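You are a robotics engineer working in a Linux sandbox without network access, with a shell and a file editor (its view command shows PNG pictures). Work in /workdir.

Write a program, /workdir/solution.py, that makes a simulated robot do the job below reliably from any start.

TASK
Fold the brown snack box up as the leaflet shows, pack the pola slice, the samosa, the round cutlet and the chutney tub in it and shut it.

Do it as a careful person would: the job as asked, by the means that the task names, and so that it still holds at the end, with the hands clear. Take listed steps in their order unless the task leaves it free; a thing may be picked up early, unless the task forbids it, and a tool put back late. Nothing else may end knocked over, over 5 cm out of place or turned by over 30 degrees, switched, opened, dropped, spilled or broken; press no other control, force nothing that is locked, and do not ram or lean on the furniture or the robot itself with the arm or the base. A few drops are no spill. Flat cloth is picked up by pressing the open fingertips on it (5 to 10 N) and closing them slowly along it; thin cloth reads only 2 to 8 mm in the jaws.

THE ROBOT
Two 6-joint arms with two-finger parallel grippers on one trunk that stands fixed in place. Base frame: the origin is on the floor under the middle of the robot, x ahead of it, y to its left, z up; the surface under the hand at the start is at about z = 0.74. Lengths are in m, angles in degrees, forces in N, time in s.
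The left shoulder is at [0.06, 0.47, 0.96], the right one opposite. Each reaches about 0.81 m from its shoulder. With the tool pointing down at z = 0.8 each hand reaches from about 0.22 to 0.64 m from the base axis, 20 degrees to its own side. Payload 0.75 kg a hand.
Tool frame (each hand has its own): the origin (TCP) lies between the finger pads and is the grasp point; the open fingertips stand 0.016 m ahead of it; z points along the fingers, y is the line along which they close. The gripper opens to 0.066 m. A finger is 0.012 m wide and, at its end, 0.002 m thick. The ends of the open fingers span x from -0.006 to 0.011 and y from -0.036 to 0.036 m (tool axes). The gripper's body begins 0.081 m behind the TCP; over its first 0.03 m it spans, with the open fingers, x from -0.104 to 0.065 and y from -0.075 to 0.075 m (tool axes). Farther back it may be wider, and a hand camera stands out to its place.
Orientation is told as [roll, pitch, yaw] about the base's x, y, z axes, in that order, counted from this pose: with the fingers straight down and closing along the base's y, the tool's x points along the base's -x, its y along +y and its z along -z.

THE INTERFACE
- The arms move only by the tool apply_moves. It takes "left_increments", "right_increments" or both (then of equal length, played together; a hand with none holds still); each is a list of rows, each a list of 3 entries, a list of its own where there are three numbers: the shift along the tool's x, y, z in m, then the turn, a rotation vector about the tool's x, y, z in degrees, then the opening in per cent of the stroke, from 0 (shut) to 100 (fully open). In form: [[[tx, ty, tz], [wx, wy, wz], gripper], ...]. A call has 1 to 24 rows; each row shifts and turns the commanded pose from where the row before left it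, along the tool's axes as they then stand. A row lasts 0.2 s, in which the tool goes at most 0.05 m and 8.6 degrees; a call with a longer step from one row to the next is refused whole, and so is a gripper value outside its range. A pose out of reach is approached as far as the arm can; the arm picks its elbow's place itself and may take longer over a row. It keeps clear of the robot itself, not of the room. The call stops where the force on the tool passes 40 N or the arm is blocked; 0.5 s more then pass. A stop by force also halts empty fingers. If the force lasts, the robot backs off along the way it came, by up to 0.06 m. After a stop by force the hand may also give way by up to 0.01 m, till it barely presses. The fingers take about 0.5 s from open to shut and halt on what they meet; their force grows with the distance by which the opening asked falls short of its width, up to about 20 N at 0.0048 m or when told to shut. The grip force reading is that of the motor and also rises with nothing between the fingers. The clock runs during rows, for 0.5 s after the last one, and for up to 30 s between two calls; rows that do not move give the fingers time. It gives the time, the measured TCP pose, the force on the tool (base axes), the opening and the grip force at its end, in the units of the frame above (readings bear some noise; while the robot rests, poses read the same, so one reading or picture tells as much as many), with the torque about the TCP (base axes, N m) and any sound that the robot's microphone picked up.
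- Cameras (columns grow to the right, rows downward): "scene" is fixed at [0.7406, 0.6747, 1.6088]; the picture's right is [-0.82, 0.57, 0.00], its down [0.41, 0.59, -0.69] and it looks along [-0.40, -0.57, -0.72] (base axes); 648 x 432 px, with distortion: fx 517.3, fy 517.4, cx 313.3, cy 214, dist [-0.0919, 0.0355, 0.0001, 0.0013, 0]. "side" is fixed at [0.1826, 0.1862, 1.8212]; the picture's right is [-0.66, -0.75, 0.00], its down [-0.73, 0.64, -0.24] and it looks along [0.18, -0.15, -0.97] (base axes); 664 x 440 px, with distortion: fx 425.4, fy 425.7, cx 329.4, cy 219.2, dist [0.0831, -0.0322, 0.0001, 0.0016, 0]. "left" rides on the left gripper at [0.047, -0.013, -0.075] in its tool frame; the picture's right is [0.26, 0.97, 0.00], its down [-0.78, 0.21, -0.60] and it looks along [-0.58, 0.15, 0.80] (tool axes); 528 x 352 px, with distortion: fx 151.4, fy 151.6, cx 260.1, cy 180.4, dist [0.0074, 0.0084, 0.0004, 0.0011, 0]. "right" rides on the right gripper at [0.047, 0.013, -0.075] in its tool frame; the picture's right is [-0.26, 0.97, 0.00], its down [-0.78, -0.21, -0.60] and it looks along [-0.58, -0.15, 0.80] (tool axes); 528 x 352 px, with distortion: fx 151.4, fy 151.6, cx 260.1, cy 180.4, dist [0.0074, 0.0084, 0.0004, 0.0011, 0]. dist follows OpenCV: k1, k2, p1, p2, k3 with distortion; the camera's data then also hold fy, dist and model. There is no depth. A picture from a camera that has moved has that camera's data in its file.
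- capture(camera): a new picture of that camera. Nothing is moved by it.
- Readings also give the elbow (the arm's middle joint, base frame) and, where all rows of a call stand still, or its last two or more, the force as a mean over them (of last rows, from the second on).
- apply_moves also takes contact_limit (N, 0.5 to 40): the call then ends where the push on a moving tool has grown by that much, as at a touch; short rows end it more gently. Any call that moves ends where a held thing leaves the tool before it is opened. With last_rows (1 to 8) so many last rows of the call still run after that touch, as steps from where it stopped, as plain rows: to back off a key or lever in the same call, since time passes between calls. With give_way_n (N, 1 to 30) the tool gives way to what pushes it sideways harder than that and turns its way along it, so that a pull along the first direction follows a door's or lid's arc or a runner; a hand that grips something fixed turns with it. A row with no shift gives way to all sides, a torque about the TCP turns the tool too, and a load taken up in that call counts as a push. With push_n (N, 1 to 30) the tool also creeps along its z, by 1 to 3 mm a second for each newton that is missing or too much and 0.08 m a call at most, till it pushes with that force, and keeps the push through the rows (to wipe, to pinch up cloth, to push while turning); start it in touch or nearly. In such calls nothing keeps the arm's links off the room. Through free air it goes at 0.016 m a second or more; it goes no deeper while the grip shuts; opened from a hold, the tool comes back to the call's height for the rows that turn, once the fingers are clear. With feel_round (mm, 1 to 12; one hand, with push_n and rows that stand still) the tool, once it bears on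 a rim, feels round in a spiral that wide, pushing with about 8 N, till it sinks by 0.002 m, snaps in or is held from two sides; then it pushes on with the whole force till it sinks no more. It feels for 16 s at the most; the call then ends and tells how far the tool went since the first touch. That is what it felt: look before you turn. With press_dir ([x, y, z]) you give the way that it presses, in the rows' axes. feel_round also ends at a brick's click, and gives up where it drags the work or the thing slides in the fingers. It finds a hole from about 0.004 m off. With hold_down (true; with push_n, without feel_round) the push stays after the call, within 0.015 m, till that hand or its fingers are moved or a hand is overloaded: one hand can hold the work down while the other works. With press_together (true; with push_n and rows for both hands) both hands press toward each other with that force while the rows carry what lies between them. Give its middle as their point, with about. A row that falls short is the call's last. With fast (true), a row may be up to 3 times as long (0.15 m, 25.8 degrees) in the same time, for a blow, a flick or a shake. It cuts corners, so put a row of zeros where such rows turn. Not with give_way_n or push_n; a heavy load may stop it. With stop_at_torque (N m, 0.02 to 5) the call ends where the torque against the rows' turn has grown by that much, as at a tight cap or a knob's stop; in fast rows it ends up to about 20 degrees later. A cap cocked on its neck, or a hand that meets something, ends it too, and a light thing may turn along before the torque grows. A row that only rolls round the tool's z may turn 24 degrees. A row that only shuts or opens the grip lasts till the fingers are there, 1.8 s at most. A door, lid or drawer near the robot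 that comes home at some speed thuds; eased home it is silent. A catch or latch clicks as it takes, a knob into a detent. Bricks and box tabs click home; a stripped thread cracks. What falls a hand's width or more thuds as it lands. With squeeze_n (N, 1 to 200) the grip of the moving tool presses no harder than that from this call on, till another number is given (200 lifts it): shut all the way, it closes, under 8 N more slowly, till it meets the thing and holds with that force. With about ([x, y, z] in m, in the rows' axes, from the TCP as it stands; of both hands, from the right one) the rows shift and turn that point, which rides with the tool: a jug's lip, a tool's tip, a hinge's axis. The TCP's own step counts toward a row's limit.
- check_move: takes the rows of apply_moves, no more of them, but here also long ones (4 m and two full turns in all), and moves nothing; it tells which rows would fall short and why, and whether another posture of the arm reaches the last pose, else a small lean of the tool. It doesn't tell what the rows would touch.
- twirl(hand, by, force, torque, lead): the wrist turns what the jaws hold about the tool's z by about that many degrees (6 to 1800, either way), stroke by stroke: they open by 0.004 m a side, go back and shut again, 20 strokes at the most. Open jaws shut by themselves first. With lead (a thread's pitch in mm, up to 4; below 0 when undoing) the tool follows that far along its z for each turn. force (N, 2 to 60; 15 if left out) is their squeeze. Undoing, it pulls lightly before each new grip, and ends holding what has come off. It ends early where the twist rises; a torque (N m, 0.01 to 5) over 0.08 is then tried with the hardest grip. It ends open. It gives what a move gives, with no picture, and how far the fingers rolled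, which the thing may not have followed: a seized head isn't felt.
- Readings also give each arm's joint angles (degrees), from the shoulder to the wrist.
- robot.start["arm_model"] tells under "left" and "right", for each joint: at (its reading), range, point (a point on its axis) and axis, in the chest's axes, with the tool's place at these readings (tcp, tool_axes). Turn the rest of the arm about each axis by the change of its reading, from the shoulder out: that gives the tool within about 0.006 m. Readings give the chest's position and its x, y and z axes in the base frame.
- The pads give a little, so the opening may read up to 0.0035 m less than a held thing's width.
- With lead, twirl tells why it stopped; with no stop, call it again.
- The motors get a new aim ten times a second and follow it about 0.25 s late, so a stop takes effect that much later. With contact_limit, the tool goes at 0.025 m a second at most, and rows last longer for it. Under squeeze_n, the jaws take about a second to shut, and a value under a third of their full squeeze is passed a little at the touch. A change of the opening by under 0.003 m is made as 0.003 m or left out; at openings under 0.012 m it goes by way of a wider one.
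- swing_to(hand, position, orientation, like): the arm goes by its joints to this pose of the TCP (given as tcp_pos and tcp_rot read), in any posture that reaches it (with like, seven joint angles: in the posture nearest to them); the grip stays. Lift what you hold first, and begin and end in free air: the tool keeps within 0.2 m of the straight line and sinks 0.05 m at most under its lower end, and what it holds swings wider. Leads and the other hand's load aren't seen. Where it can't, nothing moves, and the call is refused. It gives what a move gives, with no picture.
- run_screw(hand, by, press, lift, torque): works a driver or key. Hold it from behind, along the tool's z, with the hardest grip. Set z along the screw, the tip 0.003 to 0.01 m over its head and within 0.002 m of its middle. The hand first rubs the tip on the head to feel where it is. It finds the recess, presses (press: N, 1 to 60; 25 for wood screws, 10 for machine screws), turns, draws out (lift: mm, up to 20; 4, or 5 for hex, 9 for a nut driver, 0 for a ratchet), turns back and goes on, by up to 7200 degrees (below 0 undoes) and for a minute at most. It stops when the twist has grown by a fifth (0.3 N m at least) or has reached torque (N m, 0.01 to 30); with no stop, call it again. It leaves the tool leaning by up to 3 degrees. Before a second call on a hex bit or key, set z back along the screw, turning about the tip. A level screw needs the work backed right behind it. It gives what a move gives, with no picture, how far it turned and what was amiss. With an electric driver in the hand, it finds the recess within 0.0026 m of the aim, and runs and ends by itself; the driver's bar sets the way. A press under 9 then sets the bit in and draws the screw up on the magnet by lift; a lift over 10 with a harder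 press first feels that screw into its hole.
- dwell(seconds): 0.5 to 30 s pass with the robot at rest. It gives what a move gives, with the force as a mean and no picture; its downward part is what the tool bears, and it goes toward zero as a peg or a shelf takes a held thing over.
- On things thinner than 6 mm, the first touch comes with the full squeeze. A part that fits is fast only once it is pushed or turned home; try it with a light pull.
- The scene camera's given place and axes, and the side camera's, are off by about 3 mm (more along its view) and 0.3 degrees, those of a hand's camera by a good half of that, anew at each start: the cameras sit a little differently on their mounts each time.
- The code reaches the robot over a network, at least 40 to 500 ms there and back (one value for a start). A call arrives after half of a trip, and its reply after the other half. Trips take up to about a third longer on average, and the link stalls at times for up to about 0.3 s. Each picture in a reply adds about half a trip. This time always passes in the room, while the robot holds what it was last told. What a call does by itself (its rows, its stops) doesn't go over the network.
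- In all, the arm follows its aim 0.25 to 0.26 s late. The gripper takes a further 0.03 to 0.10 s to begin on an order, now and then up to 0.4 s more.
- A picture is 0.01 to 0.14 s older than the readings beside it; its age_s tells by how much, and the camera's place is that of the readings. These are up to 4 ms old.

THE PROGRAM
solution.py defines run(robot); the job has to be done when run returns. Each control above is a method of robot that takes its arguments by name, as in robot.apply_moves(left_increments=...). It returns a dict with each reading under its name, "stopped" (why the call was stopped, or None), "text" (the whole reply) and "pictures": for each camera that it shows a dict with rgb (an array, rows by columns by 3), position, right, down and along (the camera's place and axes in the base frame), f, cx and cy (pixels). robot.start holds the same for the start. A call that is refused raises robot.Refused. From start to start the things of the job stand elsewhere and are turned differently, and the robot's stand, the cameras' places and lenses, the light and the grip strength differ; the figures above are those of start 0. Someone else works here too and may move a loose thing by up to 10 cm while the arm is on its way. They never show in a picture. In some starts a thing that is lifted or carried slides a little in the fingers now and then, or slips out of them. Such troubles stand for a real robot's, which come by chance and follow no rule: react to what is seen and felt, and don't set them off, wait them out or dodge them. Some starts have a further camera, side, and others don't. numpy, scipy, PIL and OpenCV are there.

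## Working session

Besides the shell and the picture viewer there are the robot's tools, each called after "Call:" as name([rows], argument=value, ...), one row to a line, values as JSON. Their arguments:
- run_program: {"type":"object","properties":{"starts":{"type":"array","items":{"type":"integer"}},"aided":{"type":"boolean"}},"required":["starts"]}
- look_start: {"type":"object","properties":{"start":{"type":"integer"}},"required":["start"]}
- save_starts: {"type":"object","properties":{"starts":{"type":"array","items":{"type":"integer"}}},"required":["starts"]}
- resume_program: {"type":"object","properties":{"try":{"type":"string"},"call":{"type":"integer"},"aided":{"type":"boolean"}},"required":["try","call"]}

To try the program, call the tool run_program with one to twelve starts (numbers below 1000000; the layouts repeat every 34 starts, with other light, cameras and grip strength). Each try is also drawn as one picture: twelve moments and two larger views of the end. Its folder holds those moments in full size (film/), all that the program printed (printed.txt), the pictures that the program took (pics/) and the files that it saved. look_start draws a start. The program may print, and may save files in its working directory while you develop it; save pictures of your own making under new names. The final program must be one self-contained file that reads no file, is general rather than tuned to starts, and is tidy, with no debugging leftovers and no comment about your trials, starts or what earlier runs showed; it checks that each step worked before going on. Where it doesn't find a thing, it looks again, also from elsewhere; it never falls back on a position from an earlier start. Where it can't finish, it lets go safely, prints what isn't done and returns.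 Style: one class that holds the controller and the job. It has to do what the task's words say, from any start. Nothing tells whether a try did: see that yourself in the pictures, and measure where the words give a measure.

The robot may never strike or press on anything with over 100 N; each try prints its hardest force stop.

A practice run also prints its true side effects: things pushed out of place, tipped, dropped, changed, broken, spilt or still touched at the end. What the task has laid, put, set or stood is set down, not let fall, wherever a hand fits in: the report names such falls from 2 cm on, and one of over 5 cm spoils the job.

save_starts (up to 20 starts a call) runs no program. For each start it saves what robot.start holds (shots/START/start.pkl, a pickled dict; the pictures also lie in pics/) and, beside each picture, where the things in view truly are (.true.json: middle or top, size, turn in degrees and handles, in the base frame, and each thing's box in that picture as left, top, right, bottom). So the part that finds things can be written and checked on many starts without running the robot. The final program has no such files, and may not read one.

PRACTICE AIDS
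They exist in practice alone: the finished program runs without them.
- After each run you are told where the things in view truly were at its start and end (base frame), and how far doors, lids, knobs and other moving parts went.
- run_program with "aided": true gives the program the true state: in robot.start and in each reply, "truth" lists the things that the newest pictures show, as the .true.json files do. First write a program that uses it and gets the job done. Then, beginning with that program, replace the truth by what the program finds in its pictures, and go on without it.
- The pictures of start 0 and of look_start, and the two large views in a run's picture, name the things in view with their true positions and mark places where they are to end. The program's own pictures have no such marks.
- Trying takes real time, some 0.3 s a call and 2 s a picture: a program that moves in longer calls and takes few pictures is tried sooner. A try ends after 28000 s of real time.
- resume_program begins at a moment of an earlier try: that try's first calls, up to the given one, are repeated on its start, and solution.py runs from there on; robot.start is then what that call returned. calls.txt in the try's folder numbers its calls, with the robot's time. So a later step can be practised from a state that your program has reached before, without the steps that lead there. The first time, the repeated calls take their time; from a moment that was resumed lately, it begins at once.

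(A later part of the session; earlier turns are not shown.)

```bash
cd /workdir; cat src/c_arm.py src/d_control.py
```

```text
# ---------------------------------------------------------------- arms

HANDS = ('left', 'right')
JOINTS = [0, 1, 3, 4, 5, 6]
STIFFNESS = np.array([60.0, 280, 220, 42, 100, 10])             # N m per radian
LAG = np.radians([0.22, 0.72, 0.45, 0.2, 0.2, 0.36])            # by which friction keeps a joint behind
PLATFORM = (0.195, 0.88)                                        # front edge and top of the robot's stand
ARM_DOUBT = np.r_[[0.02, 0.02, 0.02, 0.04, 0.04, 0.04], [0.004] * 3, [0.012] * 3, [0.0018] * 3, [0.003] * 3]


def make_arm(start, hand):
    """An arm's model, and its state: what was commanded, aimed at and read."""
    model, chest = start['arm_model'][hand], np.array(start['chest position'])
    u, _, v = np.linalg.svd(np.array(model['tool_axes']).T)
    position, R = np.array(start[hand + '_tcp_pos']), from_rpy(start[hand + '_tcp_rot'])
    camera, axes = camera_pose(start['pictures'][hand])
    return SimpleNamespace(
        at=np.radians(model['at'])[JOINTS], limits=np.radians(model['range'])[JOINTS],
        points=np.array(model['point'])[JOINTS] + chest, axes=unit(np.array(model['axis'])[JOINTS]),
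        tcp=np.array(model['tcp']) + chest, R=u @ v, mount=(R.T @ (camera - position), axes @ R),
        error=np.zeros(len(ARM_DOUBT)), command=(position, R), q=np.radians(start[hand + '_joint angles'])[JOINTS],
        aim=None, adrift=True, heading=np.zeros(6), trim=np.zeros(6), load=np.zeros(6), opening=STROKE)


def forward(arm, q):
    """Tool position and rotation, Jacobian and joint places of the arm as its motors tell it."""
    R, t, axes, points = np.eye(3), np.zeros(3), [], []
    for axis, point, step in zip(arm.axes, arm.points, spin(arm.axes * (q - arm.at)[:, None])):
        axes.append(R @ axis)
        points.append(R @ point + t)
        R, t = R @ step, t + R @ (point - step @ point)
    p, axes, points = R @ arm.tcp + t, np.array(axes), np.array(points)
    return p, R @ arm.R, np.vstack([np.cross(axes, p - points).T, axes.T]), points


def inverse(arm, p, R, q):
    """Joint angles near q for a pose as the motors tell it, and by how much they miss it."""
    for _ in range(40):
        here, facing, J, _ = forward(arm, q)
        miss = np.r_[p - here, 0.2 * rotvec(R @ facing.T)]
        if np.linalg.norm(miss) < 2e-5:
            break
        J[3:] *= 0.2
        step = J.T @ np.linalg.solve(J @ J.T + 1e-5 * np.eye(6), miss)
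        q = np.clip(q + step * min(1, 0.4 / abs(step).max()), *arm.limits.T)
    return q, np.linalg.norm(miss)


def true_pose(arm, q):
    """Where the tool really is at these joint readings."""
    p, R, _, _ = forward(arm, q + arm.error[:6])
    lean = spin(arm.error[9:12])
    return arm.points[1] + arm.error[6:9] + lean @ (p - arm.points[1]), lean @ R


def joints_for(arm, p, R, q):
    """The joint readings near q at which the tool really is at this pose, and by how much they miss it."""
    lean = spin(arm.error[9:12])
    q, miss = inverse(arm, arm.points[1] + lean.T @ (p - arm.points[1] - arm.error[6:9]), lean.T @ R, q + arm.error[:6])
    return q - arm.error[:6], miss


def posture(arm, p, R, bend=22):
    """Joint readings for a pose with the elbow up and bent, or None where it is out of reach or meets the robot."""
    wrist = p - 0.2 * R[:, 2] - arm.points[1]
    seed = np.array([arm.axes[0, 2] * np.arctan2(wrist[1], wrist[0]), 0.5, 1.2, 0, 1.5, 0])
    _, facing, J, _ = forward(arm, seed)
    seed[5] = np.arctan2(np.cross(facing[:, 1], R[:, 1]) @ J[3:, 5], facing[:, 1] @ R[:, 1])
    q, miss = joints_for(arm, p, R, seed)
    margin = np.degrees(np.minimum(q - arm.limits[:, 0], arm.limits[:, 1] - q))
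    hand = p + HAND @ R.T
    clear = not ((hand[:, 0] < PLATFORM[0]) & (hand[:, 2] < PLATFORM[1])).any()
    return q if miss < 0.001 and margin.min() > 5 and np.degrees(q[2]) > bend and abs(q[3]) < 1.9 and clear else None


def give(arm, q, load):
    """How far the joints yield to their own weight and to a force and torque that the tool exerts."""
    _, R, J, points = forward(arm, q)
    centres = np.array([(points[1] + points[2]) / 2, (points[2] + points[3]) / 2, points[4],
                        points[4] + R @ [-0.02, 0, 0.11]])
    weights = np.outer([0.45, 0.4, 0.25, 0.42], -9.8 * Z)
    sag = [np.cross(centres[first:] - points[j], weights[first:]).sum(0) @ J[3:, j]
           for j, first in enumerate((0, 0, 1, 2, 3, 3))]
    return (sag - J.T @ load) / STIFFNESS


def cross_matrix(v):
    return np.cross(np.eye(3), v)


# ---------------------------------------------------------------- the job

class Failure(Exception):
    """A step that could not be done."""


class BoxPacker:
    PARTS = dict(left=slice(BOX_SIZE, BOX_SIZE + 18), right=slice(BOX_SIZE + 18, BOX_SIZE + 36),
                 scene=slice(BOX_SIZE + 36, BOX_SIZE + 42), side=slice(BOX_SIZE + 42, BOX_SIZE + 48))

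    def __init__(self, robot):
        self.robot = robot
        self.arms = {hand: make_arm(robot.start, hand) for hand in HANDS}
        self.fixed = {name: np.zeros(6) for name in ('scene', 'side') if name in robot.start['pictures']}
        self.doubt = np.diag(np.r_[np.zeros(BOX_SIZE), ARM_DOUBT, ARM_DOUBT, ([0.004] * 3 + [0.005] * 3) * 2] ** 2)
        self.box = None
        self.note(robot.start)
        for arm in self.arms.values():
            arm.aim = arm.q

    # ------------------------------------------------------------ moving

    def note(self, reply):
        self.reading = reply
        for hand, arm in self.arms.items():
            arm.q, _ = inverse(arm, np.array(reply[hand + '_tcp_pos']), from_rpy(reply[hand + '_tcp_rot']),
                               np.radians(reply[hand + '_joint angles'])[JOINTS])

    def pose(self, hand):
        """Where the tool is."""
        return true_pose(self.arms[hand], self.arms[hand].q)

    def aimed(self, hand):
        """Where the tool was last sent."""
        return true_pose(self.arms[hand], self.arms[hand].aim)

    def sync(self, hand):
        """Make the robot's commanded pose known again; the hand must be in free air."""
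        arm = self.arms[hand]
        p, R, _, _ = forward(arm, arm.q - give(arm, arm.q, np.zeros(6)))
        angles = Rotation.from_matrix(R @ DOWN).as_euler('xyz', degrees=True)
        self.note(self.robot.swing_to(hand=hand, position=p.tolist(), orientation=angles.tolist(),
                                      like=self.reading[hand + '_joint angles']))
        arm.command, arm.aim, arm.heading, arm.trim, arm.load = (p, R), arm.q, np.zeros(6), np.zeros(6), np.zeros(6)
        arm.adrift = False

    def rows_to(self, hand, q, opening, load):
        """Rows that bring the joints to q, with their friction and their give made up for."""
        arm = self.arms[hand]
        arm.heading = np.clip(arm.heading + (q - arm.aim) / np.radians(0.06), -1, 1)
        arm.aim, arm.opening, arm.load = q, opening, load
        p, R, _, _ = forward(arm, q - give(arm, q, load) + LAG * arm.heading + arm.trim)
        here, facing = arm.command
        twist = rotvec(facing.T @ R)
        count = int(max(np.linalg.norm(p - here) / 0.048, np.degrees(np.linalg.norm(twist)) / 8.4)) + 1
        arm.command = p, R
        return [[((facing @ spin(twist * i / count)).T @ (p - here) / count).tolist(),
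                 np.degrees(twist / count).tolist(), float(np.clip(100 * opening / STROKE, 0, 100))]
                for i in range(count)]

    def play(self, rows, **options):
        """Send rows of one or both hands; returns whether they all ran."""
        length = max(map(len, rows.values()))
        rows = {hand: own + [[[0, 0, 0], [0, 0, 0], own[-1][2]]] * (length - len(own)) for hand, own in rows.items()}
        for first in range(0, length, 24):
            self.note(self.robot.apply_moves(**{hand + '_increments': own[first:first + 24]
                                                for hand, own in rows.items()}, **options))
            if self.reading['stopped'] or 'out of reach' in self.reading['text']:
                for hand in rows:
                    arm = self.arms[hand]
                    arm.command, arm.adrift = forward(arm, arm.q)[:2], True
                    arm.aim, arm.heading, arm.trim, arm.load = arm.q, np.zeros(6), np.zeros(6), np.zeros(6)
                return False
        return True

    def path_rows(self, hand, stops, speed=0.15, rate=35):
        """Rows along straight lines through stops: dicts of p, R, opening and load, each kept if left out."""
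        arm, rows = self.arms[hand], []
        for stop in stops:
            (here, facing), load = self.aimed(hand), arm.load
            p, R = stop.get('p', here), stop.get('R', facing)
            twist = rotvec(R @ facing.T)
            count = int(max(np.linalg.norm(p - here) / speed, np.degrees(np.linalg.norm(twist)) / rate) / 0.2) + 1
            count = max(count, stop.get('rows', 1))
            for t in np.arange(1, count + 1) / count:
                q, miss = joints_for(arm, here + t * (p - here), spin(t * twist) @ facing, arm.aim)
                if miss > 0.004:
                    raise Failure(f'the {hand} arm cannot reach {np.round(p, 3)}')
                rows += self.rows_to(hand, q, stop.get('opening', arm.opening),
                                     load + t * (stop.get('load', load) - load))
        return rows

    def follow(self, hand, stops, speed=0.15, rate=35, **options):
        return self.play({hand: self.path_rows(hand, stops, speed, rate)}, **options)

    def move(self, hand, speed=0.15, rate=35, **stop):
        return self.follow(hand, [stop], speed, rate)

    def travel(self, hand, p, R, opening=None, height=0.1):
        """Go to a pose by way of a height at which the fingers clear everything."""
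        arm = self.arms[hand]
        here, facing = self.aimed(hand)
        rows = []
        if here[2] < TABLE + height:
            rows = self.path_rows(hand, [dict(p=self.above(hand, here, facing, height), load=np.zeros(6))])
        if arm.adrift:
            if rows:
                self.play({hand: rows})
            self.sync(hand)
            rows = []
        start, goal = arm.aim, posture(arm, self.above(hand, p, R, height), R, 8)
        if goal is None:
            raise Failure(f'the {hand} arm cannot reach {np.round(p, 3)}')
        count = int(np.degrees(abs(goal - start) / [4.5, 5, 6, 7, 7, 8]).max()) + 1
        for t in np.arange(1, count + 1) / count:
            rows += self.rows_to(hand, start + t * (goal - start), arm.opening if opening is None else opening,
                                 np.zeros(6))
        if not self.play({hand: rows + self.path_rows(hand, [dict(p=p, R=R)])}):
            raise Failure(f'the {hand} arm was stopped on its way')

    def above(self, hand, p, R, height):
        """The point at this height over p, drawn toward the shoulder as far as the reach demands."""
        arm = self.arms[hand]
        high = np.r_[p[:2], max(p[2], TABLE + height)]
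        for _ in range(12):
            if posture(arm, high, R, 12) is not None:
                break
            high = high + 0.005 * unit((arm.points[1] - high) * [1, 1, 0]) * (1 if high[0] > 0.3 else 0)
        return high

    def settle(self, hand, within=0.0012, tries=4):
        """In free air, work off what the joints still miss of their aim."""
        arm = self.arms[hand]
        for _ in range(tries):
            miss = arm.aim - arm.q
            if np.linalg.norm(self.pose(hand)[0] - self.aimed(hand)[0]) < within and abs(miss).max() < 0.008:
                break
            off = abs(miss) > np.radians(0.06)
            onward = off & (miss * arm.heading > 0)
            arm.trim = arm.trim + miss * np.where(onward, 1, 0.3 * off)
            arm.heading = np.where(off & ~onward, np.sign(miss), arm.heading)
            self.play({hand: self.rows_to(hand, arm.aim, arm.opening, arm.load)})

    # ------------------------------------------------------------ looking

    def view(self, camera, picture=None):
        """A picture from where its camera is believed to be, and how that place follows from the errors."""
        picture = picture or self.robot.capture(camera=camera)['pictures'][camera]
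        follows = np.zeros((6, len(self.doubt)))
        if camera in self.fixed:
            view = make_view(picture)
            follows[:, self.PARTS[camera]] = np.eye(6)
            return dict(moved_view(view, view['position'], self.fixed[camera]), follows=follows)
        arm = self.arms[camera]
        view = make_view(picture, arm.mount, self.reading[camera + '_opening'])
        q, _ = inverse(arm, *view['tool'], arm.q)
        p, R = true_pose(arm, q)
        lever = R @ (arm.mount[0] + arm.error[12:15])
        stand, mount = np.eye(6), np.kron(np.eye(2), R)
        stand[:3, 3:], mount[:3, 3:] = -cross_matrix(p - arm.points[1]), cross_matrix(lever) @ R
        follows[:, self.PARTS[camera]] = np.hstack([forward(arm, q + arm.error[:6])[2], stand, mount])
        return dict(view, position=p + lever, axes=arm.mount[1] @ (R @ spin(arm.error[15:])).T, tool=(p, R),
                    follows=follows)

    def fit(self, views, box, shift, twist, creases, reaches):
        """One fit of the box, from a guess that may be off by shift (m), twist and creases (degrees)."""
        loose = np.r_[shift, shift, 0, 0, 0, np.radians([twist] + [creases.get(name, 0) for name in CREASES])]
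        doubt = self.doubt + np.diag(np.r_[loose, np.zeros(len(self.doubt) - BOX_SIZE)] ** 2)
        follows = np.vstack([np.eye(BOX_SIZE, len(doubt))] + [view['follows'] for view in views])
        jitter = np.concatenate([[1e-6] * BOX_SIZE] + [[0.0002] * 3 + [0.0003] * 3 if view['tool'] is None
                                                       else [0.0007] * 3 + [0.003] * 3 for view in views])
        prior = follows @ doubt @ follows.T + np.diag(jitter ** 2)
        state, posterior, support = fit_box(box, views, prior, reaches)
        gain = np.linalg.solve(prior, follows @ doubt).T
        change = gain @ state
        found, visible = np.sum(list(support.values()), 0)
        return SimpleNamespace(box=moved_box(box, change), change=change, support=support, views=views, state=state,
                               doubt=doubt - gain @ (prior - posterior) @ gain.T, found=found,
                               share=found / max(visible, 1))

    def accept(self, fit):
        self.box, self.doubt = fit.box, (fit.doubt + fit.doubt.T) / 2
        for hand, arm in self.arms.items():
            arm.error = arm.error + fit.change[self.PARTS[hand]]
        for name in self.fixed:
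            self.fixed[name] = self.fixed[name] + fit.change[self.PARTS[name]]

    def at(self, *point):
        """A point of the box's frame (m, z from the table) in the base frame."""
        return self.box['p'] + self.box['R'] @ (np.array(point) - CARD / 2 * Z)
```

```bash
cd /workdir; cat src/e_fold.py lab.py ex.py
```

```text
    # ------------------------------------------------------------ folding

    def style(self, hand, poses, leans=(0, 10, -10, 20, -20, 30, -30)):
        """The way round and the least lean in which the arm reaches all poses(flip, lean), or None."""
        arm = self.arms[hand]
        for bend in (35, 22):
            for lean in leans:
                turns = {}
                for flip in (1, -1):
                    joints = [posture(arm, pose['p'], pose['R'], bend) for pose in poses(flip, lean)]
                    low = min((pose['p'] + HAND @ pose['R'].T)[:, 2].min() for pose in poses(flip, lean))
                    if all(q is not None for q in joints) and low > TABLE + 0.02 \
                            and abs(np.diff(joints, axis=0)).max(initial=0) < 1.6:
                        turns[flip] = abs(joints[0][5] - arm.aim[5]) + 0.5 * abs(joints[0][5]) - 100 * low
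                if turns:
                    return min(turns, key=turns.get), lean
        return None

    def flap_style(self, hand, name, along, box=None):
        crease = crease_frame(box or self.box, name, along)
        return self.style(hand, lambda flip, lean: [
            tip_at(in_plane(crease, out, up), jaws_across(crease, tilt, flip, lean))
            for out, up, tilt in ((crease.length - 0.029, 0.03, -3), (crease.length - 0.029, 0, -3), (-0.03, 0.01, 38))])

    def let_go(self, hand, opening, rise=0.03):
        """Ease the grip, stop pressing, open the jaws and draw back along the fingers."""
        for _ in range(2):
            eased = min(opening, max(self.reading[hand + '_opening'] + 0.005, 0.012))
            if self.follow(hand, [dict(opening=eased, rows=3)], squeeze_n=200):
                break
        p, R = self.aimed(hand)
        self.follow(hand, [dict(load=np.zeros(6)), dict(p=p - 0.004 * R[:, 2]), dict(opening=opening, rows=2),
                           dict(p=p - rise * R[:, 2])], speed=0.08)
        if self.arms[hand].adrift:
            self.sync(hand)

    def rock(self, hand, name, along, style, most=42):
        """With one finger pressing at the crease, shut the other on the flap's edge and rock both inward.

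        A low flap is held by its edge and follows; a higher one slides into the jaws. Returns the angle reached."""
        flip, lean = style
        crease, angle = crease_frame(self.box, name, along), self.box[name]
        edge = (in_plane(crease, crease.length, -CARD / 2, min(angle, 90)) - crease.hinge) @ crease.out
        press, squeeze = (31, 15) if angle < 12 else (22, 14)

        def pose(inner, tilt, opening, force, outward=0.0):
            point = in_plane(crease, inner, CARD / 2)
            return pressing(tip_at(point, jaws_across(crease, tilt, flip, lean), -flip * opening / 2),
                            point + outward * crease.out, -force * Z)

        wide = min(STROKE, max(edge + 0.012, 0.03))
        start = pose(-0.007, -3, wide, 0)
        self.move(hand, p=start['p'] + 0.006 * Z, R=start['R'], opening=wide, speed=0.08)
        self.settle(hand)
        self.follow(hand, [start, dict(pose(-0.007, -3, wide, 7, 0.02), rows=2),
                           dict(opening=edge + 0.002, rows=3)], speed=0.03)
        self.trace(hand, 'touch')
        least = edge - 0.012 if angle < 12 else 0
        held = self.follow(hand, [dict(load=pose(-0.003, -3, edge, press, 0.006)['load'], rows=2),
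                                  dict(opening=least, rows=3 if least else 6)], squeeze_n=squeeze)
        self.trace(hand, 'pinch')
        reached = angle
        for first in np.arange(-3, most, (most + 3) / 4):
            width = self.reading[hand + '_opening']
            if not held or width < least + 0.003 * (least > 0):
                break
            reached = first + (angle + 3 if width > 0.012 else 88)
            held = self.follow(hand, [pose(-0.002, first + (most + 3) * t / 4, width + 0.002, press if least else 14)
                                      for t in (1 / 3, 2 / 3, 1)], rate=30)
            self.trace(hand, f'rock {first + (most + 3) / 4:.0f}')
        width = self.reading[hand + '_opening']
        if held and width > least + 0.003 * (least > 0):
            reached = most + (angle + 3 if width > 0.012 else 88)
        if held and width < 0.025 and not least:
            self.follow(hand, [pose(-0.002, t, width + 0.002, 8) for t in np.linspace(most, -5, 6)[1:]], rate=45)
            self.trace(hand, 'back')
        self.let_go(hand, min(STROKE, width + 0.03), 0.02)
        self.trace(hand, f'off {reached:.0f}')
        return reached

    def sweep(self, hand, name, along, goal):
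        """Push a raised flap over to this angle with one fingertip, while the other hand holds the box."""
        crease, angle = crease_frame(self.box, name, along), self.box[name]
        reach, opening = crease.length - 0.012, 0.05

        def pose(fold, flip, lean, off=0.0, force=0.0):
            point = in_plane(crease, reach if fold > 90 else crease.length, -CARD / 2, fold) + off * crease.out
            point[2] = min(point[2], crease.hinge[2] + reach)
            return pressing(tip_at(point, jaws_across(crease, 0, flip, lean), flip * opening / 2), point,
                            force * turn(crease.axis, fold) @ crease.up)

        style = self.style(hand, lambda *style: [pose(min(angle, 90), *style, 0.012), pose(goal, *style)])
        if style is None:
            raise Failure(f'the {name} is out of reach')
        first = pose(min(angle, 90), *style, 0.012)
        self.travel(hand, first['p'], first['R'], opening, 0.085)
        self.settle(hand)
        folds = np.linspace(95, goal, 9)
        self.follow(hand, [pose(fold, *style, 0, 3) for fold in folds] + [dict(rows=15)], speed=0.06)
        self.trace(hand, f'sweep {goal}')
        self.follow(hand, [pose(fold, *style) for fold in folds[-3::-2]] + [first, dict(p=first['p'] + 0.03 * Z)],
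                    speed=0.08)
        self.trace(hand, 'off')

    def inspect(self, hand, name, along, style, spread):
        """Hover over a flap and measure how far it stands up."""
        crease = crease_frame(self.box, name, along)
        out = max(crease.length * np.cos(np.radians(self.box[name])) - 0.029, -0.012)
        pose = tip_at(in_plane(crease, out, 0.06), jaws_across(crease, 0, *style))
        self.travel(hand, pose['p'], pose['R'], STROKE, 0.075)
        self.look([hand], {name: spread})

    def fold_flap(self, hand, name, along, goal):
        """Rock a flap that lies on the table until it stays at this angle or beyond."""
        spread = (0, 0)
        for _ in range(10):
            style = self.flap_style(hand, name, along)
            if style is None:
                raise Failure(f'the {name} is out of reach')
            self.inspect(hand, name, along, style, spread)
            angle = self.box[name]
            if angle > goal:
                return
            self.rock(hand, name, along, style, 42)
            spread = (angle - 2, 90)
        raise Failure(f'the {name} does not stay up')

    def shift_box(self, hand, name, along, x, y, yaw):
        """Take a wall by its faces and slide the box to another place."""
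        there = dict(self.box, **{key: flat_box(x, y, yaw)[key] for key in 'pR'})
        there['p'][2] = self.box['p'][2]

        def grip(box, flip, lean, height=0.022):
            crease = crease_frame(box, name, along)
            return tip_at(in_plane(crease, 0.003, height), jaws_across(crease, 0, flip, lean))

        style = self.style(hand, lambda *style: [grip(self.box, *style), grip(there, *style)])
        if style is None:
            raise Failure(f'the {name} is out of reach')
        self.travel(hand, **grip(self.box, *style, 0.065), opening=0.055, height=0.08)
        self.follow(hand, [grip(self.box, *style), dict(opening=0, rows=4)], speed=0.08, squeeze_n=12)
        self.trace(hand, 'grip')
        way = moved_box(self.box, np.r_[there['p'] - self.box['p'], np.zeros(BOX_SIZE - 3)] / 2)
        way['R'] = turn(Z, (yaw + yaw_of(self.box['R'])) / 2)
        self.follow(hand, [grip(way, *style), grip(there, *style), dict(rows=2)], speed=0.08, rate=15)
        self.trace(hand, 'moved')
        self.box = there
        self.let_go(hand, 0.05, 0.045)

    def turn_ear(self, hand, name, goal):
        """Take an ear by its faces and turn it about its upright crease to this angle and back."""
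        side, angle = PANELS[name]['parent'], self.box[name]
        crease = crease_frame(dict(self.box, **{side: 87}), name)
        down = -crease.axis * np.sign(crease.axis[2])
        bias = turn(np.cross(crease.out, Z), 1)

        def grip(fold, flip, lean, depth=0.0, force=0.0):
            across = turn(crease.axis, fold) @ crease.up
            along = turn(across, lean) @ down
            R = np.array([np.cross(flip * across, along), flip * across, along]).T
            point = in_plane(crease, 0.045, 0, fold) + depth * down
            if force:
                R, point = bias @ R, crease.hinge + bias @ (point - crease.hinge)
            return pressing(tip_at(point, R), crease.hinge, force * down)

        style = self.style(hand, lambda *style: [grip(fold, *style) for fold in np.linspace(angle, goal, 5)],
                           (0, 6, -6, 12, -12))
        if style is None:
            raise Failure(f'the {name} is out of reach')
        over = grip(angle, *style, -0.04)
        self.travel(hand, over['p'], over['R'], 0.04, 0.075)
        self.follow(hand, [grip(angle, *style), dict(opening=0, rows=4)], speed=0.08, squeeze_n=200)
        self.trace(hand, f'grip {style}')
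        folds = np.linspace(angle, goal, 2 + int((goal - angle) / 8))
        self.follow(hand, [grip(fold, *style, 0, 4) for fold in folds] + [dict(rows=15)], rate=45)
        self.trace(hand, 'ear')
        self.follow(hand, [grip(fold, *style, 0, 4) for fold in np.linspace(goal, goal * 0.6, 7)[1:]], rate=45)
        self.let_go(hand, 0.03, 0.04)

    def hold_down(self, hand, x, y, force):
        """Press on the base with both fingers, leaning away from the other hand, and stay there."""
        point = self.at(x, y, CARD)
        crease = crease_frame(self.box, 'near side')
        lean = 32 if hand == 'left' else -32
        poses = [tip_at(point, jaws_across(crease, 0, flip, sign * lean)) for flip in (1, -1) for sign in (1, -1)]
        pose = next(pose for pose in poses if pose['R'][1, 2] * lean < 0 and pose['R'][2, 0] > 0)
        self.travel(hand, pose['p'] + 0.01 * Z, pose['R'], 0.04)
        self.follow(hand, [pose, dict(pressing(pose, point, -force * Z), rows=3)], speed=0.04)
        self.trace(hand, 'hold')

    def lift_off(self, hand):
        p, R = self.aimed(hand)
        self.follow(hand, [dict(load=np.zeros(6), rows=2), dict(p=p - 0.03 * R[:, 2]), dict(p=p - 0.09 * R[:, 2])],
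                    speed=0.1)

    def lift_front(self, hand, goal=88):
        """Take the flange by its faces and pull the front wall up with it."""
        crease = crease_frame(self.box, 'front')
        flange = self.box['front'] + self.box['top'] + self.box['inner']

        def grip(fold, direction, flip, lean, out=0.028, force=0.0):
            point = in_plane(crease, 0.048, 0, fold) + out * turn(crease.axis, direction) @ crease.out
            pose = tip_at(point, jaws_across(crease, direction - 90, flip, lean))
            return pressing(pose, point, force * turn(crease.axis, fold) @ crease.up)

        start = self.box['front']
        style = self.style(hand, lambda *style: [grip(start, flange, *style), grip(goal, 88, *style)])
        if style is None:
            raise Failure('the front wall is out of reach')
        over = grip(start, flange, *style, 0.065)
        self.travel(hand, over['p'], over['R'], 0.04, 0.09)
        self.follow(hand, [grip(start, flange, *style), dict(opening=0, rows=4)], speed=0.08, squeeze_n=200)
        self.trace(hand, f'grip {style}')
        for part in np.array_split(np.linspace(0, 1, 13)[1:], 4):
            self.follow(hand, [grip(start + t * (goal - start), flange + min(2 * t, 1) * (88 - flange), *style,
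                                    force=5 - 2 * t) for t in part], speed=0.06)
            self.trace(hand, f'lift {part[-1]:.2f}')
        self.follow(hand, [grip(fold, 90, *style) for fold in np.linspace(goal, 45, 4)[1:]], speed=0.06)
        self.trace(hand, 'back')
        self.let_go(hand, 0.04, 0.045)
        self.trace(hand, 'off')

    def crease_top(self, hand, depth=-0.001):
        """Clamp the narrow top of the front wall and bend the crease below it."""
        crease, wall = crease_frame(self.box, 'front'), self.box['front']

        def grip(fold, direction, out, flip, lean, opening=CARD, force=0.0):
            point = in_plane(crease, 0.048, 0, fold) + out * turn(crease.axis, direction) @ crease.out
            pose = tip_at(point, jaws_across(crease, direction - 90, flip, lean), flip * min(opening - CARD, 0.04) / 2)
            return pressing(pose, point, force * turn(crease.axis, fold) @ crease.up)

        way = wall + 16
        style = self.style(hand, lambda *style: [grip(wall, way, 0, *style), grip(8, 105, 0.002, *style)])
        if style is None:
            raise Failure('the front wall is out of reach')
        over = grip(wall, way, 0.065, *style, STROKE)
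        self.travel(hand, over['p'], over['R'], STROKE, 0.11)
        self.follow(hand, [grip(wall, way, depth, *style, STROKE)], speed=0.08)
        self.settle(hand)
        self.trace(hand, f'around {style}')
        self.follow(hand, [dict(grip(wall, way, depth, *style, opening), opening=opening)
                           for opening in np.linspace(0.043, CARD, 7)] + [dict(opening=0, rows=3)], squeeze_n=200)
        self.trace(hand, 'clamp')
        for part in np.array_split(np.linspace(0, 1, 13)[1:], 6):
            self.follow(hand, [grip(wall + t * (8 - wall), way + t * (105 - way), depth + 0.002 * t, *style)
                               for t in part], speed=0.05)
            self.trace(hand, f'lower {part[-1]:.2f}')
        self.follow(hand, [dict(rows=12)])
        self.trace(hand, 'dwell')
        self.follow(hand, [grip(30, 100, 0.001, *style)], speed=0.05)
        self.trace(hand, 'back')
        self.let_go(hand, STROKE, 0.065)
        self.trace(hand, 'off')

    def roll_front(self, hand):
        """Roll the flange over the ears with one fingertip while the other carries the wall, then squeeze them."""
        crease = crease_frame(self.box, 'front')

        def astride(wall, top, flange, force, flip, lean, off=0.0):
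            """One fingertip on the flange, with the wall, its top and the flange pointing these ways."""
            normal = turn(crease.axis, flange) @ crease.up
            point = (in_plane(crease, 0.048, 0, wall) + turn(crease.axis, top) @ crease.out * 0.0065
                     + turn(crease.axis, flange) @ crease.out * 0.037 - normal * (CARD / 2 + off))
            span = in_plane(crease, 0.04, -CARD / 2, wall) - point
            tilt = np.clip(np.degrees(np.arctan2(span @ crease.up, span @ crease.out)), -40, 0)
< truncated lines 266-267 >
...cross(crease, tilt, flip, lean), -flip * opening / 2)
            return dict(pressing(pose, point, force * normal), opening=opening)

        def between(inner, outer, up, force, flip, lean):
            point = in_plane(crease, (inner + outer) / 2, up)
            return dict(pressing(tip_at(point, jaws_across(crease, 0, flip, lean)), point, -force * Z),
                        opening=outer - inner)

        begin = np.cumsum([self.box[name] for name in ('front', 'top', 'inner')]).tolist() + [0]
        way = [(46, 99, 128, 1), (58, 115, 151, 1.5), (68, 126, 162, 1), (76, 135, 172, 1), (80, 150, 195, 2),
               (85, 170, 220, 3)]
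        down = [(-0.028, 0.005, 0.018, 3), (-0.028, 0.004, 0.010, 1), (-0.02, 0.003, 0.010, 1), (-0.014, 0.002, 0.010, 2),
                (-0.011, 0.002, 0.009, 4), (-0.008, 0.002, 0.007, 6)]
        style = self.style(hand, lambda *style: [astride(*stop, *style) for stop in [begin] + way]
                           + [between(*down[-1], *style)])
        if style is None:
            raise Failure('the front wall is out of reach')
        first = astride(*begin, *style, 0.015)
        self.travel(hand, first['p'], first['R'], first['opening'], 0.115)
        self.settle(hand)
        self.follow(hand, [astride(*begin, *style)], speed=0.06)
        for stop in way:
            self.follow(hand, [dict(astride(*stop, *style), rows=3)], speed=0.06)
            self.trace(hand, f'roll {stop}')
        for stop in down:
            self.follow(hand, [dict(between(*stop, *style), rows=3)], speed=0.04)
            self.trace(hand, f'roll {stop}')
        self.follow(hand, [dict(between(-0.008, 0.002, 0.005, 12, *style), opening=0, rows=6)])
        self.trace(hand, 'shut')
        self.dump()
        self.let_go(hand, 0.03, 0.06)
        self.trace(hand, 'off')
import os,sys,pickle,glob
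exec(''.join(open(f).read() for f in sorted(glob.glob('/workdir/src/[a-y]_*.py'))))
np.set_printoptions(precision=4,suppress=True,linewidth=220)
TN={'front':'front wall','top':'wall top','inner':'inner wall','back':'back wall','lid':'lid','tuck':'lid flap','near side':'left side','far side':'right side','near front ear':'left front ear','far front ear':'right front ear','near back ear':'left back ear','far back ear':'right back ear','near wing':'left lid wing','far wing':'right lid wing'}
def I(v): return ','.join(str(int(round(x))) for x in v)
def short(k): return ''.join(w[0] for w in k.split()) if ' ' in k else k
def draw(view,box,scale=1):
    im=cv2.resize(view['rgb'].clip(0,255).astype('u1')[...,::-1],None,fx=scale,fy=scale,interpolation=cv2.INTER_CUBIC)
    r=visible_rims(view,panel_frames(box))
    if len(r['index']):
        off,cl=find_edges(view,r,3)
        for p,b,o,c in zip(r['pixel'],r['bare'],off,cl):
            col=((0,255,0) if b else (255,255,0)) if c>.3 and abs(o)<1.6 else (0,0,255)
            cv2.circle(im,tuple(np.round(((p+.5)*scale-.5)*16).astype(int)),int(14*scale**.5),col,-1,cv2.LINE_AA,4)
    cs,_=cv2.findContours(cv2.resize(view['hidden'],None,fx=scale,fy=scale).astype('u1'),0,2); cv2.drawContours(im,cs,-1,(255,0,255),1)
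    return im
class Spy:
    def __init__(s,robot):
        s.r=robot; s.start=robot.start; s.Refused=robot.Refused; s.T={}; s.n=0; s.up(robot.start); s.log=[]
    def up(s,r):
        for t in r.get('truth') or []: s.T[t['name'].replace('brown snack box','').strip()]=t
    def __getattr__(s,k):
        def f(**kw):
            r=getattr(s.r,k)(**kw); s.up(r); s.n+=1
            if r.get('stopped') or 'out of reach' in r['text']: print('   !!',s.n,k,r.get('stopped'),[l for l in r['text'].split('\n') if 'reach' in l])
            snd=[l for l in r['text'].split('\n') if 'sound' in l or 'heard' in l or 'click' in l or 'thud' in l]
            if snd: print('   ~~',s.n,snd)
            return r
        return f
class Lab(BoxPacker):
    def __init__(s,robot,run=None,n=0):
        sys.stdout=open('out.txt','w',buffering=1); s.spy=s.robot=Spy(robot); s.k=0
        if run: s.load(run,n)
        else: super().__init__(s.spy)
    def tbox(s,box=None):
        T=s.spy.T; b=dict(box or s.box or flat_box(0,0,0))
        if '' in T: b['p']=np.array(T['']['centre'][:2]+[.7415]); b['R']=turn(Z,T['']['yaw'])
        for k,n in TN.items():
            if n in T: b[k]=T[n]['now']
        return b
    def ang(s):
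        T=s.spy.T
        if '' not in T: return ''
        b=T['']; return f"T{b['centre'][:2]} {b['yaw']:.0f} "+(f"tilt{b['tilt']} " if b['tilt'] else '')+' '.join(f"{short(k)}={T[n]['now']}" for k,n in TN.items() if n in T and abs(T[n]['now'])>1.5)
    def show(s,h,tag=''):
        r=s.reading; p,R=s.pose(h); a,A=s.aimed(h); Rb=s.box['R']
        print(f"{s.spy.n:3d} {tag} {h[0]}",I(Rb.T@(p-s.at(0,0,0))*1e3),'e',I(Rb.T@(p-a)*1e3),'F',I(Rb.T@r[h+'_wrist_force']),'o',round(r[h+'_opening']*1e3,1),round(r[h+'_grasp_force']),s.ang())
    def accept(s,fit):
        super().accept(fit); b=s.box; t=s.tbox()
        print(f"{s.spy.n:3d} fit{s.k} {fit.found:.0f} {fit.share:.2f} d",np.round((b['p']-t['p'])*1e3,1)[:2],round(yaw_of(b['R'])-yaw_of(t['R']),1),' '.join(f"{short(k)}={b[k]:.0f}/{t[k]:.0f}" for k in CREASES if abs(b[k])+abs(t[k])>2))
        for i,v in enumerate(fit.views):
            v=moved_view(v,v['position'] if v['tool'] is None else v['tool'][0],fit.state[BOX_SIZE+6*i:][:6])
            cv2.imwrite(f'fit{s.k:03d}_{i}.jpg',draw(v,b,1.5))
        s.k+=1
    def tlook(s,cams,shift=.003,twist=1,creases={},reaches=(8,5,3,3),truth=True):
        views=[s.view(c) for c in cams]; b=s.box
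        if truth:
            t=s.tbox(); b=dict(b,**{k:t[k] for k in CREASES})
            if np.linalg.norm(t['p']-b['p'])>.012 or abs(yaw_of(t['R'])-yaw_of(b['R']))>2: b=t; shift=.01; twist=3
        s.accept(s.fit(views,b,shift,twist,creases,reaches))
    def dump(s):
        pickle.dump(dict({k:v for k,v in s.__dict__.items() if k not in('robot','spy','reading')},TT=s.spy.T),open(f'state{s.spy.n}.pkl','wb')); print('dump',s.spy.n)
    def load(s,run,n):
        s.__dict__.update(pickle.load(open(f'/workdir/runs/{run}/state{n}.pkl','rb'))); s.spy.T=s.TT; s.spy.up(s.spy.start); s.note(s.spy.start); s.spy.n=n
    def trace(s,h,tag): s.show(h,tag)
    def look(s,cams,spreads={},shift=.005,twist=1.5):
        views=[s.view(c) for c in cams]; t=s.tbox(); b=dict(s.box)
        if np.linalg.norm(t['p']-b['p'])>.015 or abs(yaw_of(t['R'])-yaw_of(b['R']))>3: print('   reseed'); b.update(p=t['p']+[.003,.002,0],R=t['R']); shift=.008
        b.update({k:t[k] for k in CREASES})
        f=s.fit(views,b,shift,twist,{k:3 for k in CREASES if abs(t[k])>3 or k in spreads},(8,5,3,3)); s.accept(f)
        for k,(lo,hi) in spreads.items():
            if hi>lo:
                vs=[moved_view(v,v['position'] if v['tool'] is None else v['tool'][0],f.state[BOX_SIZE+6*i:][:6]) for i,v in enumerate(views)]
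                A=np.arange(lo,hi,3.); S=np.array([fold_score(vs,dict(s.box,**{k:a}),k) for a in A]); far=abs(A-A[S.argmax()])>8
                print('   scan',k,A[S.argmax()].round(),S.max().round(),S[far].max().round() if far.any() else '', 'true',t[k])
        for k in CREASES:
            if abs(s.box[k]-t[k])>4: print('   off',k,s.box[k],t[k]); s.box[k]=t[k]
        pickle.dump((views,s.box,t),open(f'look{s.k-1:03d}.pkl','wb')) if 0 else None
from lab import *
WIDE=(25,25,25,16,16,12,8,5,3,3)
def yawR(a): return turn(Z,a)@DOWN
def calib(s,h='left',poses=((0,0,.14,-50,0,0),(0,-.03,.11,-120,20,0),(0.02,0.03,.12,10,0,-20),(0,0,.1,-90,0,25))):
    for i,(x,y,z,a,tx,ty) in enumerate(poses):
        s.move(h,p=s.at(x,y,z),R=spin(np.radians([tx,ty,0]))@yawR(a),opening=STROKE)
        v=[s.view(h)]
        if i==0:
            pic=s.robot.capture(camera=h)['pictures'][h]
            f=s.fit([s.view(h,pic)],s.box,0,0,{},WIDE); d=s.doubt; s.accept(f); s.doubt=d; v=[s.view(h,pic)]
            s.arms[h].aim=s.arms[h].aim
        s.accept(s.fit(v,s.box,0,0,{},(12,8,5,3,3))); s.show(h,'cal')
    print('err',s.arms[h].error)
def begin(s):
    s.box=s.tbox(); s.sync('left'); s.sync('right')
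    s.move('right',p=np.array([.3,-.42,1.05]),R=yawR(0)); s.move('left',p=np.array([.3,.42,1.05]),R=yawR(0))
    s.tlook(list(s.fixed),.01,3)
def pinch(s,h,name,along,length,flip=1,plan=None,rate=30,press=14,squeeze=8,w0=.066):
    P=PANELS[name]; Rb=s.box['R']; u=Rb@P['out']; ax=Rb@P['axis']
    hinge=s.at(*(P['crease']+along*P['axis']+CARD/2*Z))
    I=hinge+u*(length+.004-w0)+CARD/2*Z
    def stop(phi,w,I,lift=0):
        d=turn(ax,phi)@u; z=turn(ax,phi)@-Z; y=d*flip; R=np.array([np.cross(y,z),y,z]).T
        return dict(p=I+d*w/2-R@[.003,0,.016]+lift*Z,R=R)
    def ld(st,pt,n): F=-n*Z; return np.r_[F,np.cross(pt-st['p'],F)]
    s.move(h,**stop(-1.8,w0,I,.05),opening=w0); s.move(h,**stop(-1.8,w0,I,.008)); s.settle(h); s.show(h,'hover')
    s.tlook([h]); hinge=s.at(*(P['crease']+along*P['axis']+CARD/2*Z)); I=hinge+u*(length+.004-w0)+CARD/2*Z
    s.move(h,**stop(-1.8,w0,I,.005)); s.settle(h); s.show(h,'hover')
    st=stop(-1.8,w0,I); s.follow(h,[st,dict(load=ld(st,I,8),rows=3)],speed=.03); s.show(h,'press')
    s.follow(h,[dict(opening=w0-.006,rows=3)]); s.show(h,'close'); s.follow(h,[dict(load=ld(st,I,press),rows=2)]); s.show(h,'press')
    s.follow(h,[dict(opening=0,rows=5)],squeeze_n=squeeze); s.show(h,'shut')
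    w=s.reading[h+'_opening']; a=w-length
    I=hinge-u*a+CARD/2*Z
    s.dump()
    for grp in plan:
        sts=[]
        for th in grp:
            E=hinge+turn(ax,th)@(u*length-CARD/2*Z); v=E-I; phi=np.degrees(np.arctan2(v[2],v@u)); w=np.linalg.norm(v)
            st=stop(phi,w,I); sts.append(dict(st,load=ld(st,I,press+min(th,8)*.8)))
        s.follow(h,sts,speed=.2,rate=rate); s.show(h,f'th{th} {w*1e3:.1f} tq {(s.box["R"].T@s.reading[h+"_ft_torque"])@P["axis"]:.2f}')
        if s.reading[h+'_opening']<.04: break
    s.spy.capture(camera='scene'); s.spy.capture(camera=h)
    s.follow(h,[dict(load=np.zeros(6))])
    s.follow(h,[dict(opening=STROKE,rows=3)],squeeze_n=200); s.show(h,'open')
    s.follow(h,[dict(load=np.zeros(6)),dict(p=s.aimed(h)[0]-s.aimed(h)[1][:,2]*.06)],speed=.05); s.show(h,'up')
    for i in range(1): s.note(s.spy.dwell(seconds=3)); s.show(h,'dwell')

def pinch2(s,h,name,along,length,flip,cycles,press=28,squeeze=15,w0=.066,tilt=-3):
    P=PANELS[name]
    def geo():
        Rb=s.box['R']; return Rb@P['out'],Rb@P['axis'],s.at(*(P['crease']+along*P['axis']+CARD/2*Z))
    u,ax,hinge=geo(); I=hinge+u*(length+.004-w0)+CARD/2*Z
    def stop(phi,w,I,lift=0):
        d=turn(ax,phi)@u; z=turn(ax,phi)@-Z; y=d*flip; R=np.array([np.cross(y,z),y,z]).T
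        return dict(p=I+d*w/2-R@[.003,0,.016]+lift*Z,R=R)
    def ld(st,pt,n): F=-n*Z; return np.r_[F,np.cross(pt-st['p'],F)]
    s.move(h,**stop(tilt,w0,I,.05),opening=w0)
    for plan in cycles:
        s.move(h,**stop(tilt,w0,I,.012)); s.tlook([h],.004,1); u,ax,hinge=geo(); I=hinge+u*(length+.004-w0)+CARD/2*Z
        s.move(h,**stop(tilt,w0,I,.005)); s.settle(h)
        st=stop(tilt,w0,I); s.follow(h,[st,dict(load=ld(st,I+u*.025,7),rows=2)],speed=.03)
        s.follow(h,[dict(opening=w0-.009,rows=3)],squeeze_n=200); s.show(h,'close')
        s.follow(h,[dict(load=ld(st,I+u*.008,press),rows=2),dict(opening=0,rows=3)],squeeze_n=squeeze); s.show(h,'shut')
        w=s.reading[h+'_opening']; I2=hinge-u*(w-length)+CARD/2*Z
        for grp in plan:
            sts=[]
            for th in grp:
                E=hinge+turn(ax,th)@(u*length-CARD/2*Z); v=E-I2; phi=np.degrees(np.arctan2(v[2],v@u)); w=np.linalg.norm(v)
                st=stop(phi,w,I2); sts.append(dict(st,load=ld(st,I2,press+min(th,8)*1)))
            s.follow(h,sts,speed=.2,rate=30); s.show(h,f'th{th} {w*1e3:.1f} tq {(s.box["R"].T@s.reading[h+"_ft_torque"])@P["axis"]:.2f}')
            if s.reading[h+'_opening']<.04: break
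        s.follow(h,[dict(load=ld(st,I2,5))],squeeze_n=squeeze)
        s.follow(h,[dict(opening=STROKE,load=np.zeros(6),rows=3)],squeeze_n=200)
        if s.reading['stopped']: s.follow(h,[dict(opening=STROKE,rows=3)])
        s.move(h,p=s.aimed(h)[0]+.02*Z); s.sync(h); s.show(h,'open')

def bend(s,h,name,along,length,flip,phis,press=15,squeeze=200,tilt=-2,a=.006):
    P=PANELS[name]
    def geo():
        Rb=s.box['R']; return Rb@P['out'],Rb@P['axis'],s.at(*(P['crease']+along*P['axis']+CARD/2*Z))
    def stop(phi,w,I,lift=0):
        d=turn(ax,phi)@u; z=turn(ax,phi)@-Z; y=d*flip; R=np.array([np.cross(y,z),y,z]).T
        return dict(p=I+d*w/2-R@[.003,0,.016]+lift*Z,R=R)
    def ld(st,pt,n): F=-n*Z; return np.r_[F,np.cross(pt-st['p'],F)]
    u,ax,hinge=geo(); th=s.tbox()[name]; w0=min(.066,max(.025,length*np.cos(np.radians(th))+a+.012)); I=hinge-u*a+CARD/2*Z
    s.move(h,**stop(tilt,w0,I,.06),opening=w0); s.tlook([h,'scene'],.004,1,{name:2}); u,ax,hinge=geo(); I=hinge-u*a+CARD/2*Z
    s.move(h,**stop(tilt,w0,I,.005)); s.settle(h)
    st=stop(tilt,w0,I); s.follow(h,[st,dict(load=ld(st,I,press),rows=2)],speed=.03); s.show(h,'press')
    I=hinge-u*.002+CARD/2*Z; w=w0
    for i in range(2):
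        w1=.006 if i==0 else s.reading[h+'_opening']+.002
        st=stop(tilt,w1,I); s.follow(h,[dict(st,load=ld(st,I,press),opening=w+(0-w)*t if i==0 else 0) for t in ((.25,.5,.75,1) if 0 else (1,))]+[dict(rows=3)],squeeze_n=squeeze,speed=.03); s.show(h,'shut')
    for phi in phis:
        w=s.reading[h+'_opening']+.002; I=hinge-u*.002+CARD/2*Z+max(phi,0)/50*(.004*Z-.004*u)
        st=stop(phi,w,I); s.follow(h,[dict(st,load=ld(st,I,press*.6))],rate=25); s.show(h,f'phi{phi} tq {(s.box["R"].T@s.reading[h+"_ft_torque"])@P["axis"]:.2f}')
    st=stop(tilt,w,I); s.follow(h,[dict(st,load=ld(st,I,press*.5))],rate=25)
    s.follow(h,[dict(opening=w0,rows=2),dict(load=np.zeros(6))],squeeze_n=200)
    if s.reading['stopped']: s.follow(h,[dict(opening=w0,rows=3)])
    s.move(h,p=s.aimed(h)[0]+.06*Z); s.sync(h); s.show(h,'open')

def face(s,h,name,along,flip,r,seq,squeeze=200,press=5):
    P=PANELS[name]
    def geo():
        Rb=s.box['R']; return Rb@P['out'],Rb@P['axis'],s.at(*(P['crease']+along*P['axis']+CARD/2*Z))
    def stop(th,r):
        d=turn(ax,th-90)@u; z=turn(ax,th-90)@-Z; y=d*flip; R=np.array([np.cross(y,z),y,z]).T
        return dict(p=hinge-z*r-R@[.003,0,.016],R=R)
    u,ax,hinge=geo(); th=s.tbox()[name]; t0=max(th,75)
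    s.move(h,**stop(t0,.07),opening=.035); s.tlook([h],.004,1,{name:2}); u,ax,hinge=geo()
    s.move(h,**stop(t0,r),speed=.06); s.follow(h,[dict(opening=0,rows=4)],squeeze_n=squeeze); s.show(h,'grip')
    for t in seq:
        if t<0: s.note(s.spy.dwell(seconds=-t))
        else: s.follow(h,[dict(stop(t,r),load=np.r_[0,0,-press,0,0,0])],rate=25)
        s.show(h,f'th{t} tq {(s.box["R"].T@s.reading[h+"_ft_torque"])@P["axis"]:.2f}')
    s.follow(h,[dict(stop(t0+5,r),load=np.zeros(6))],rate=25); s.show(h,f'back tq {(s.box["R"].T@s.reading[h+"_ft_torque"])@P["axis"]:.2f}')
    s.follow(h,[dict(opening=.04,rows=3)],squeeze_n=200); s.show(h,'open')
    s.move(h,**stop(t0+5,.07)); s.show(h,'up')
```

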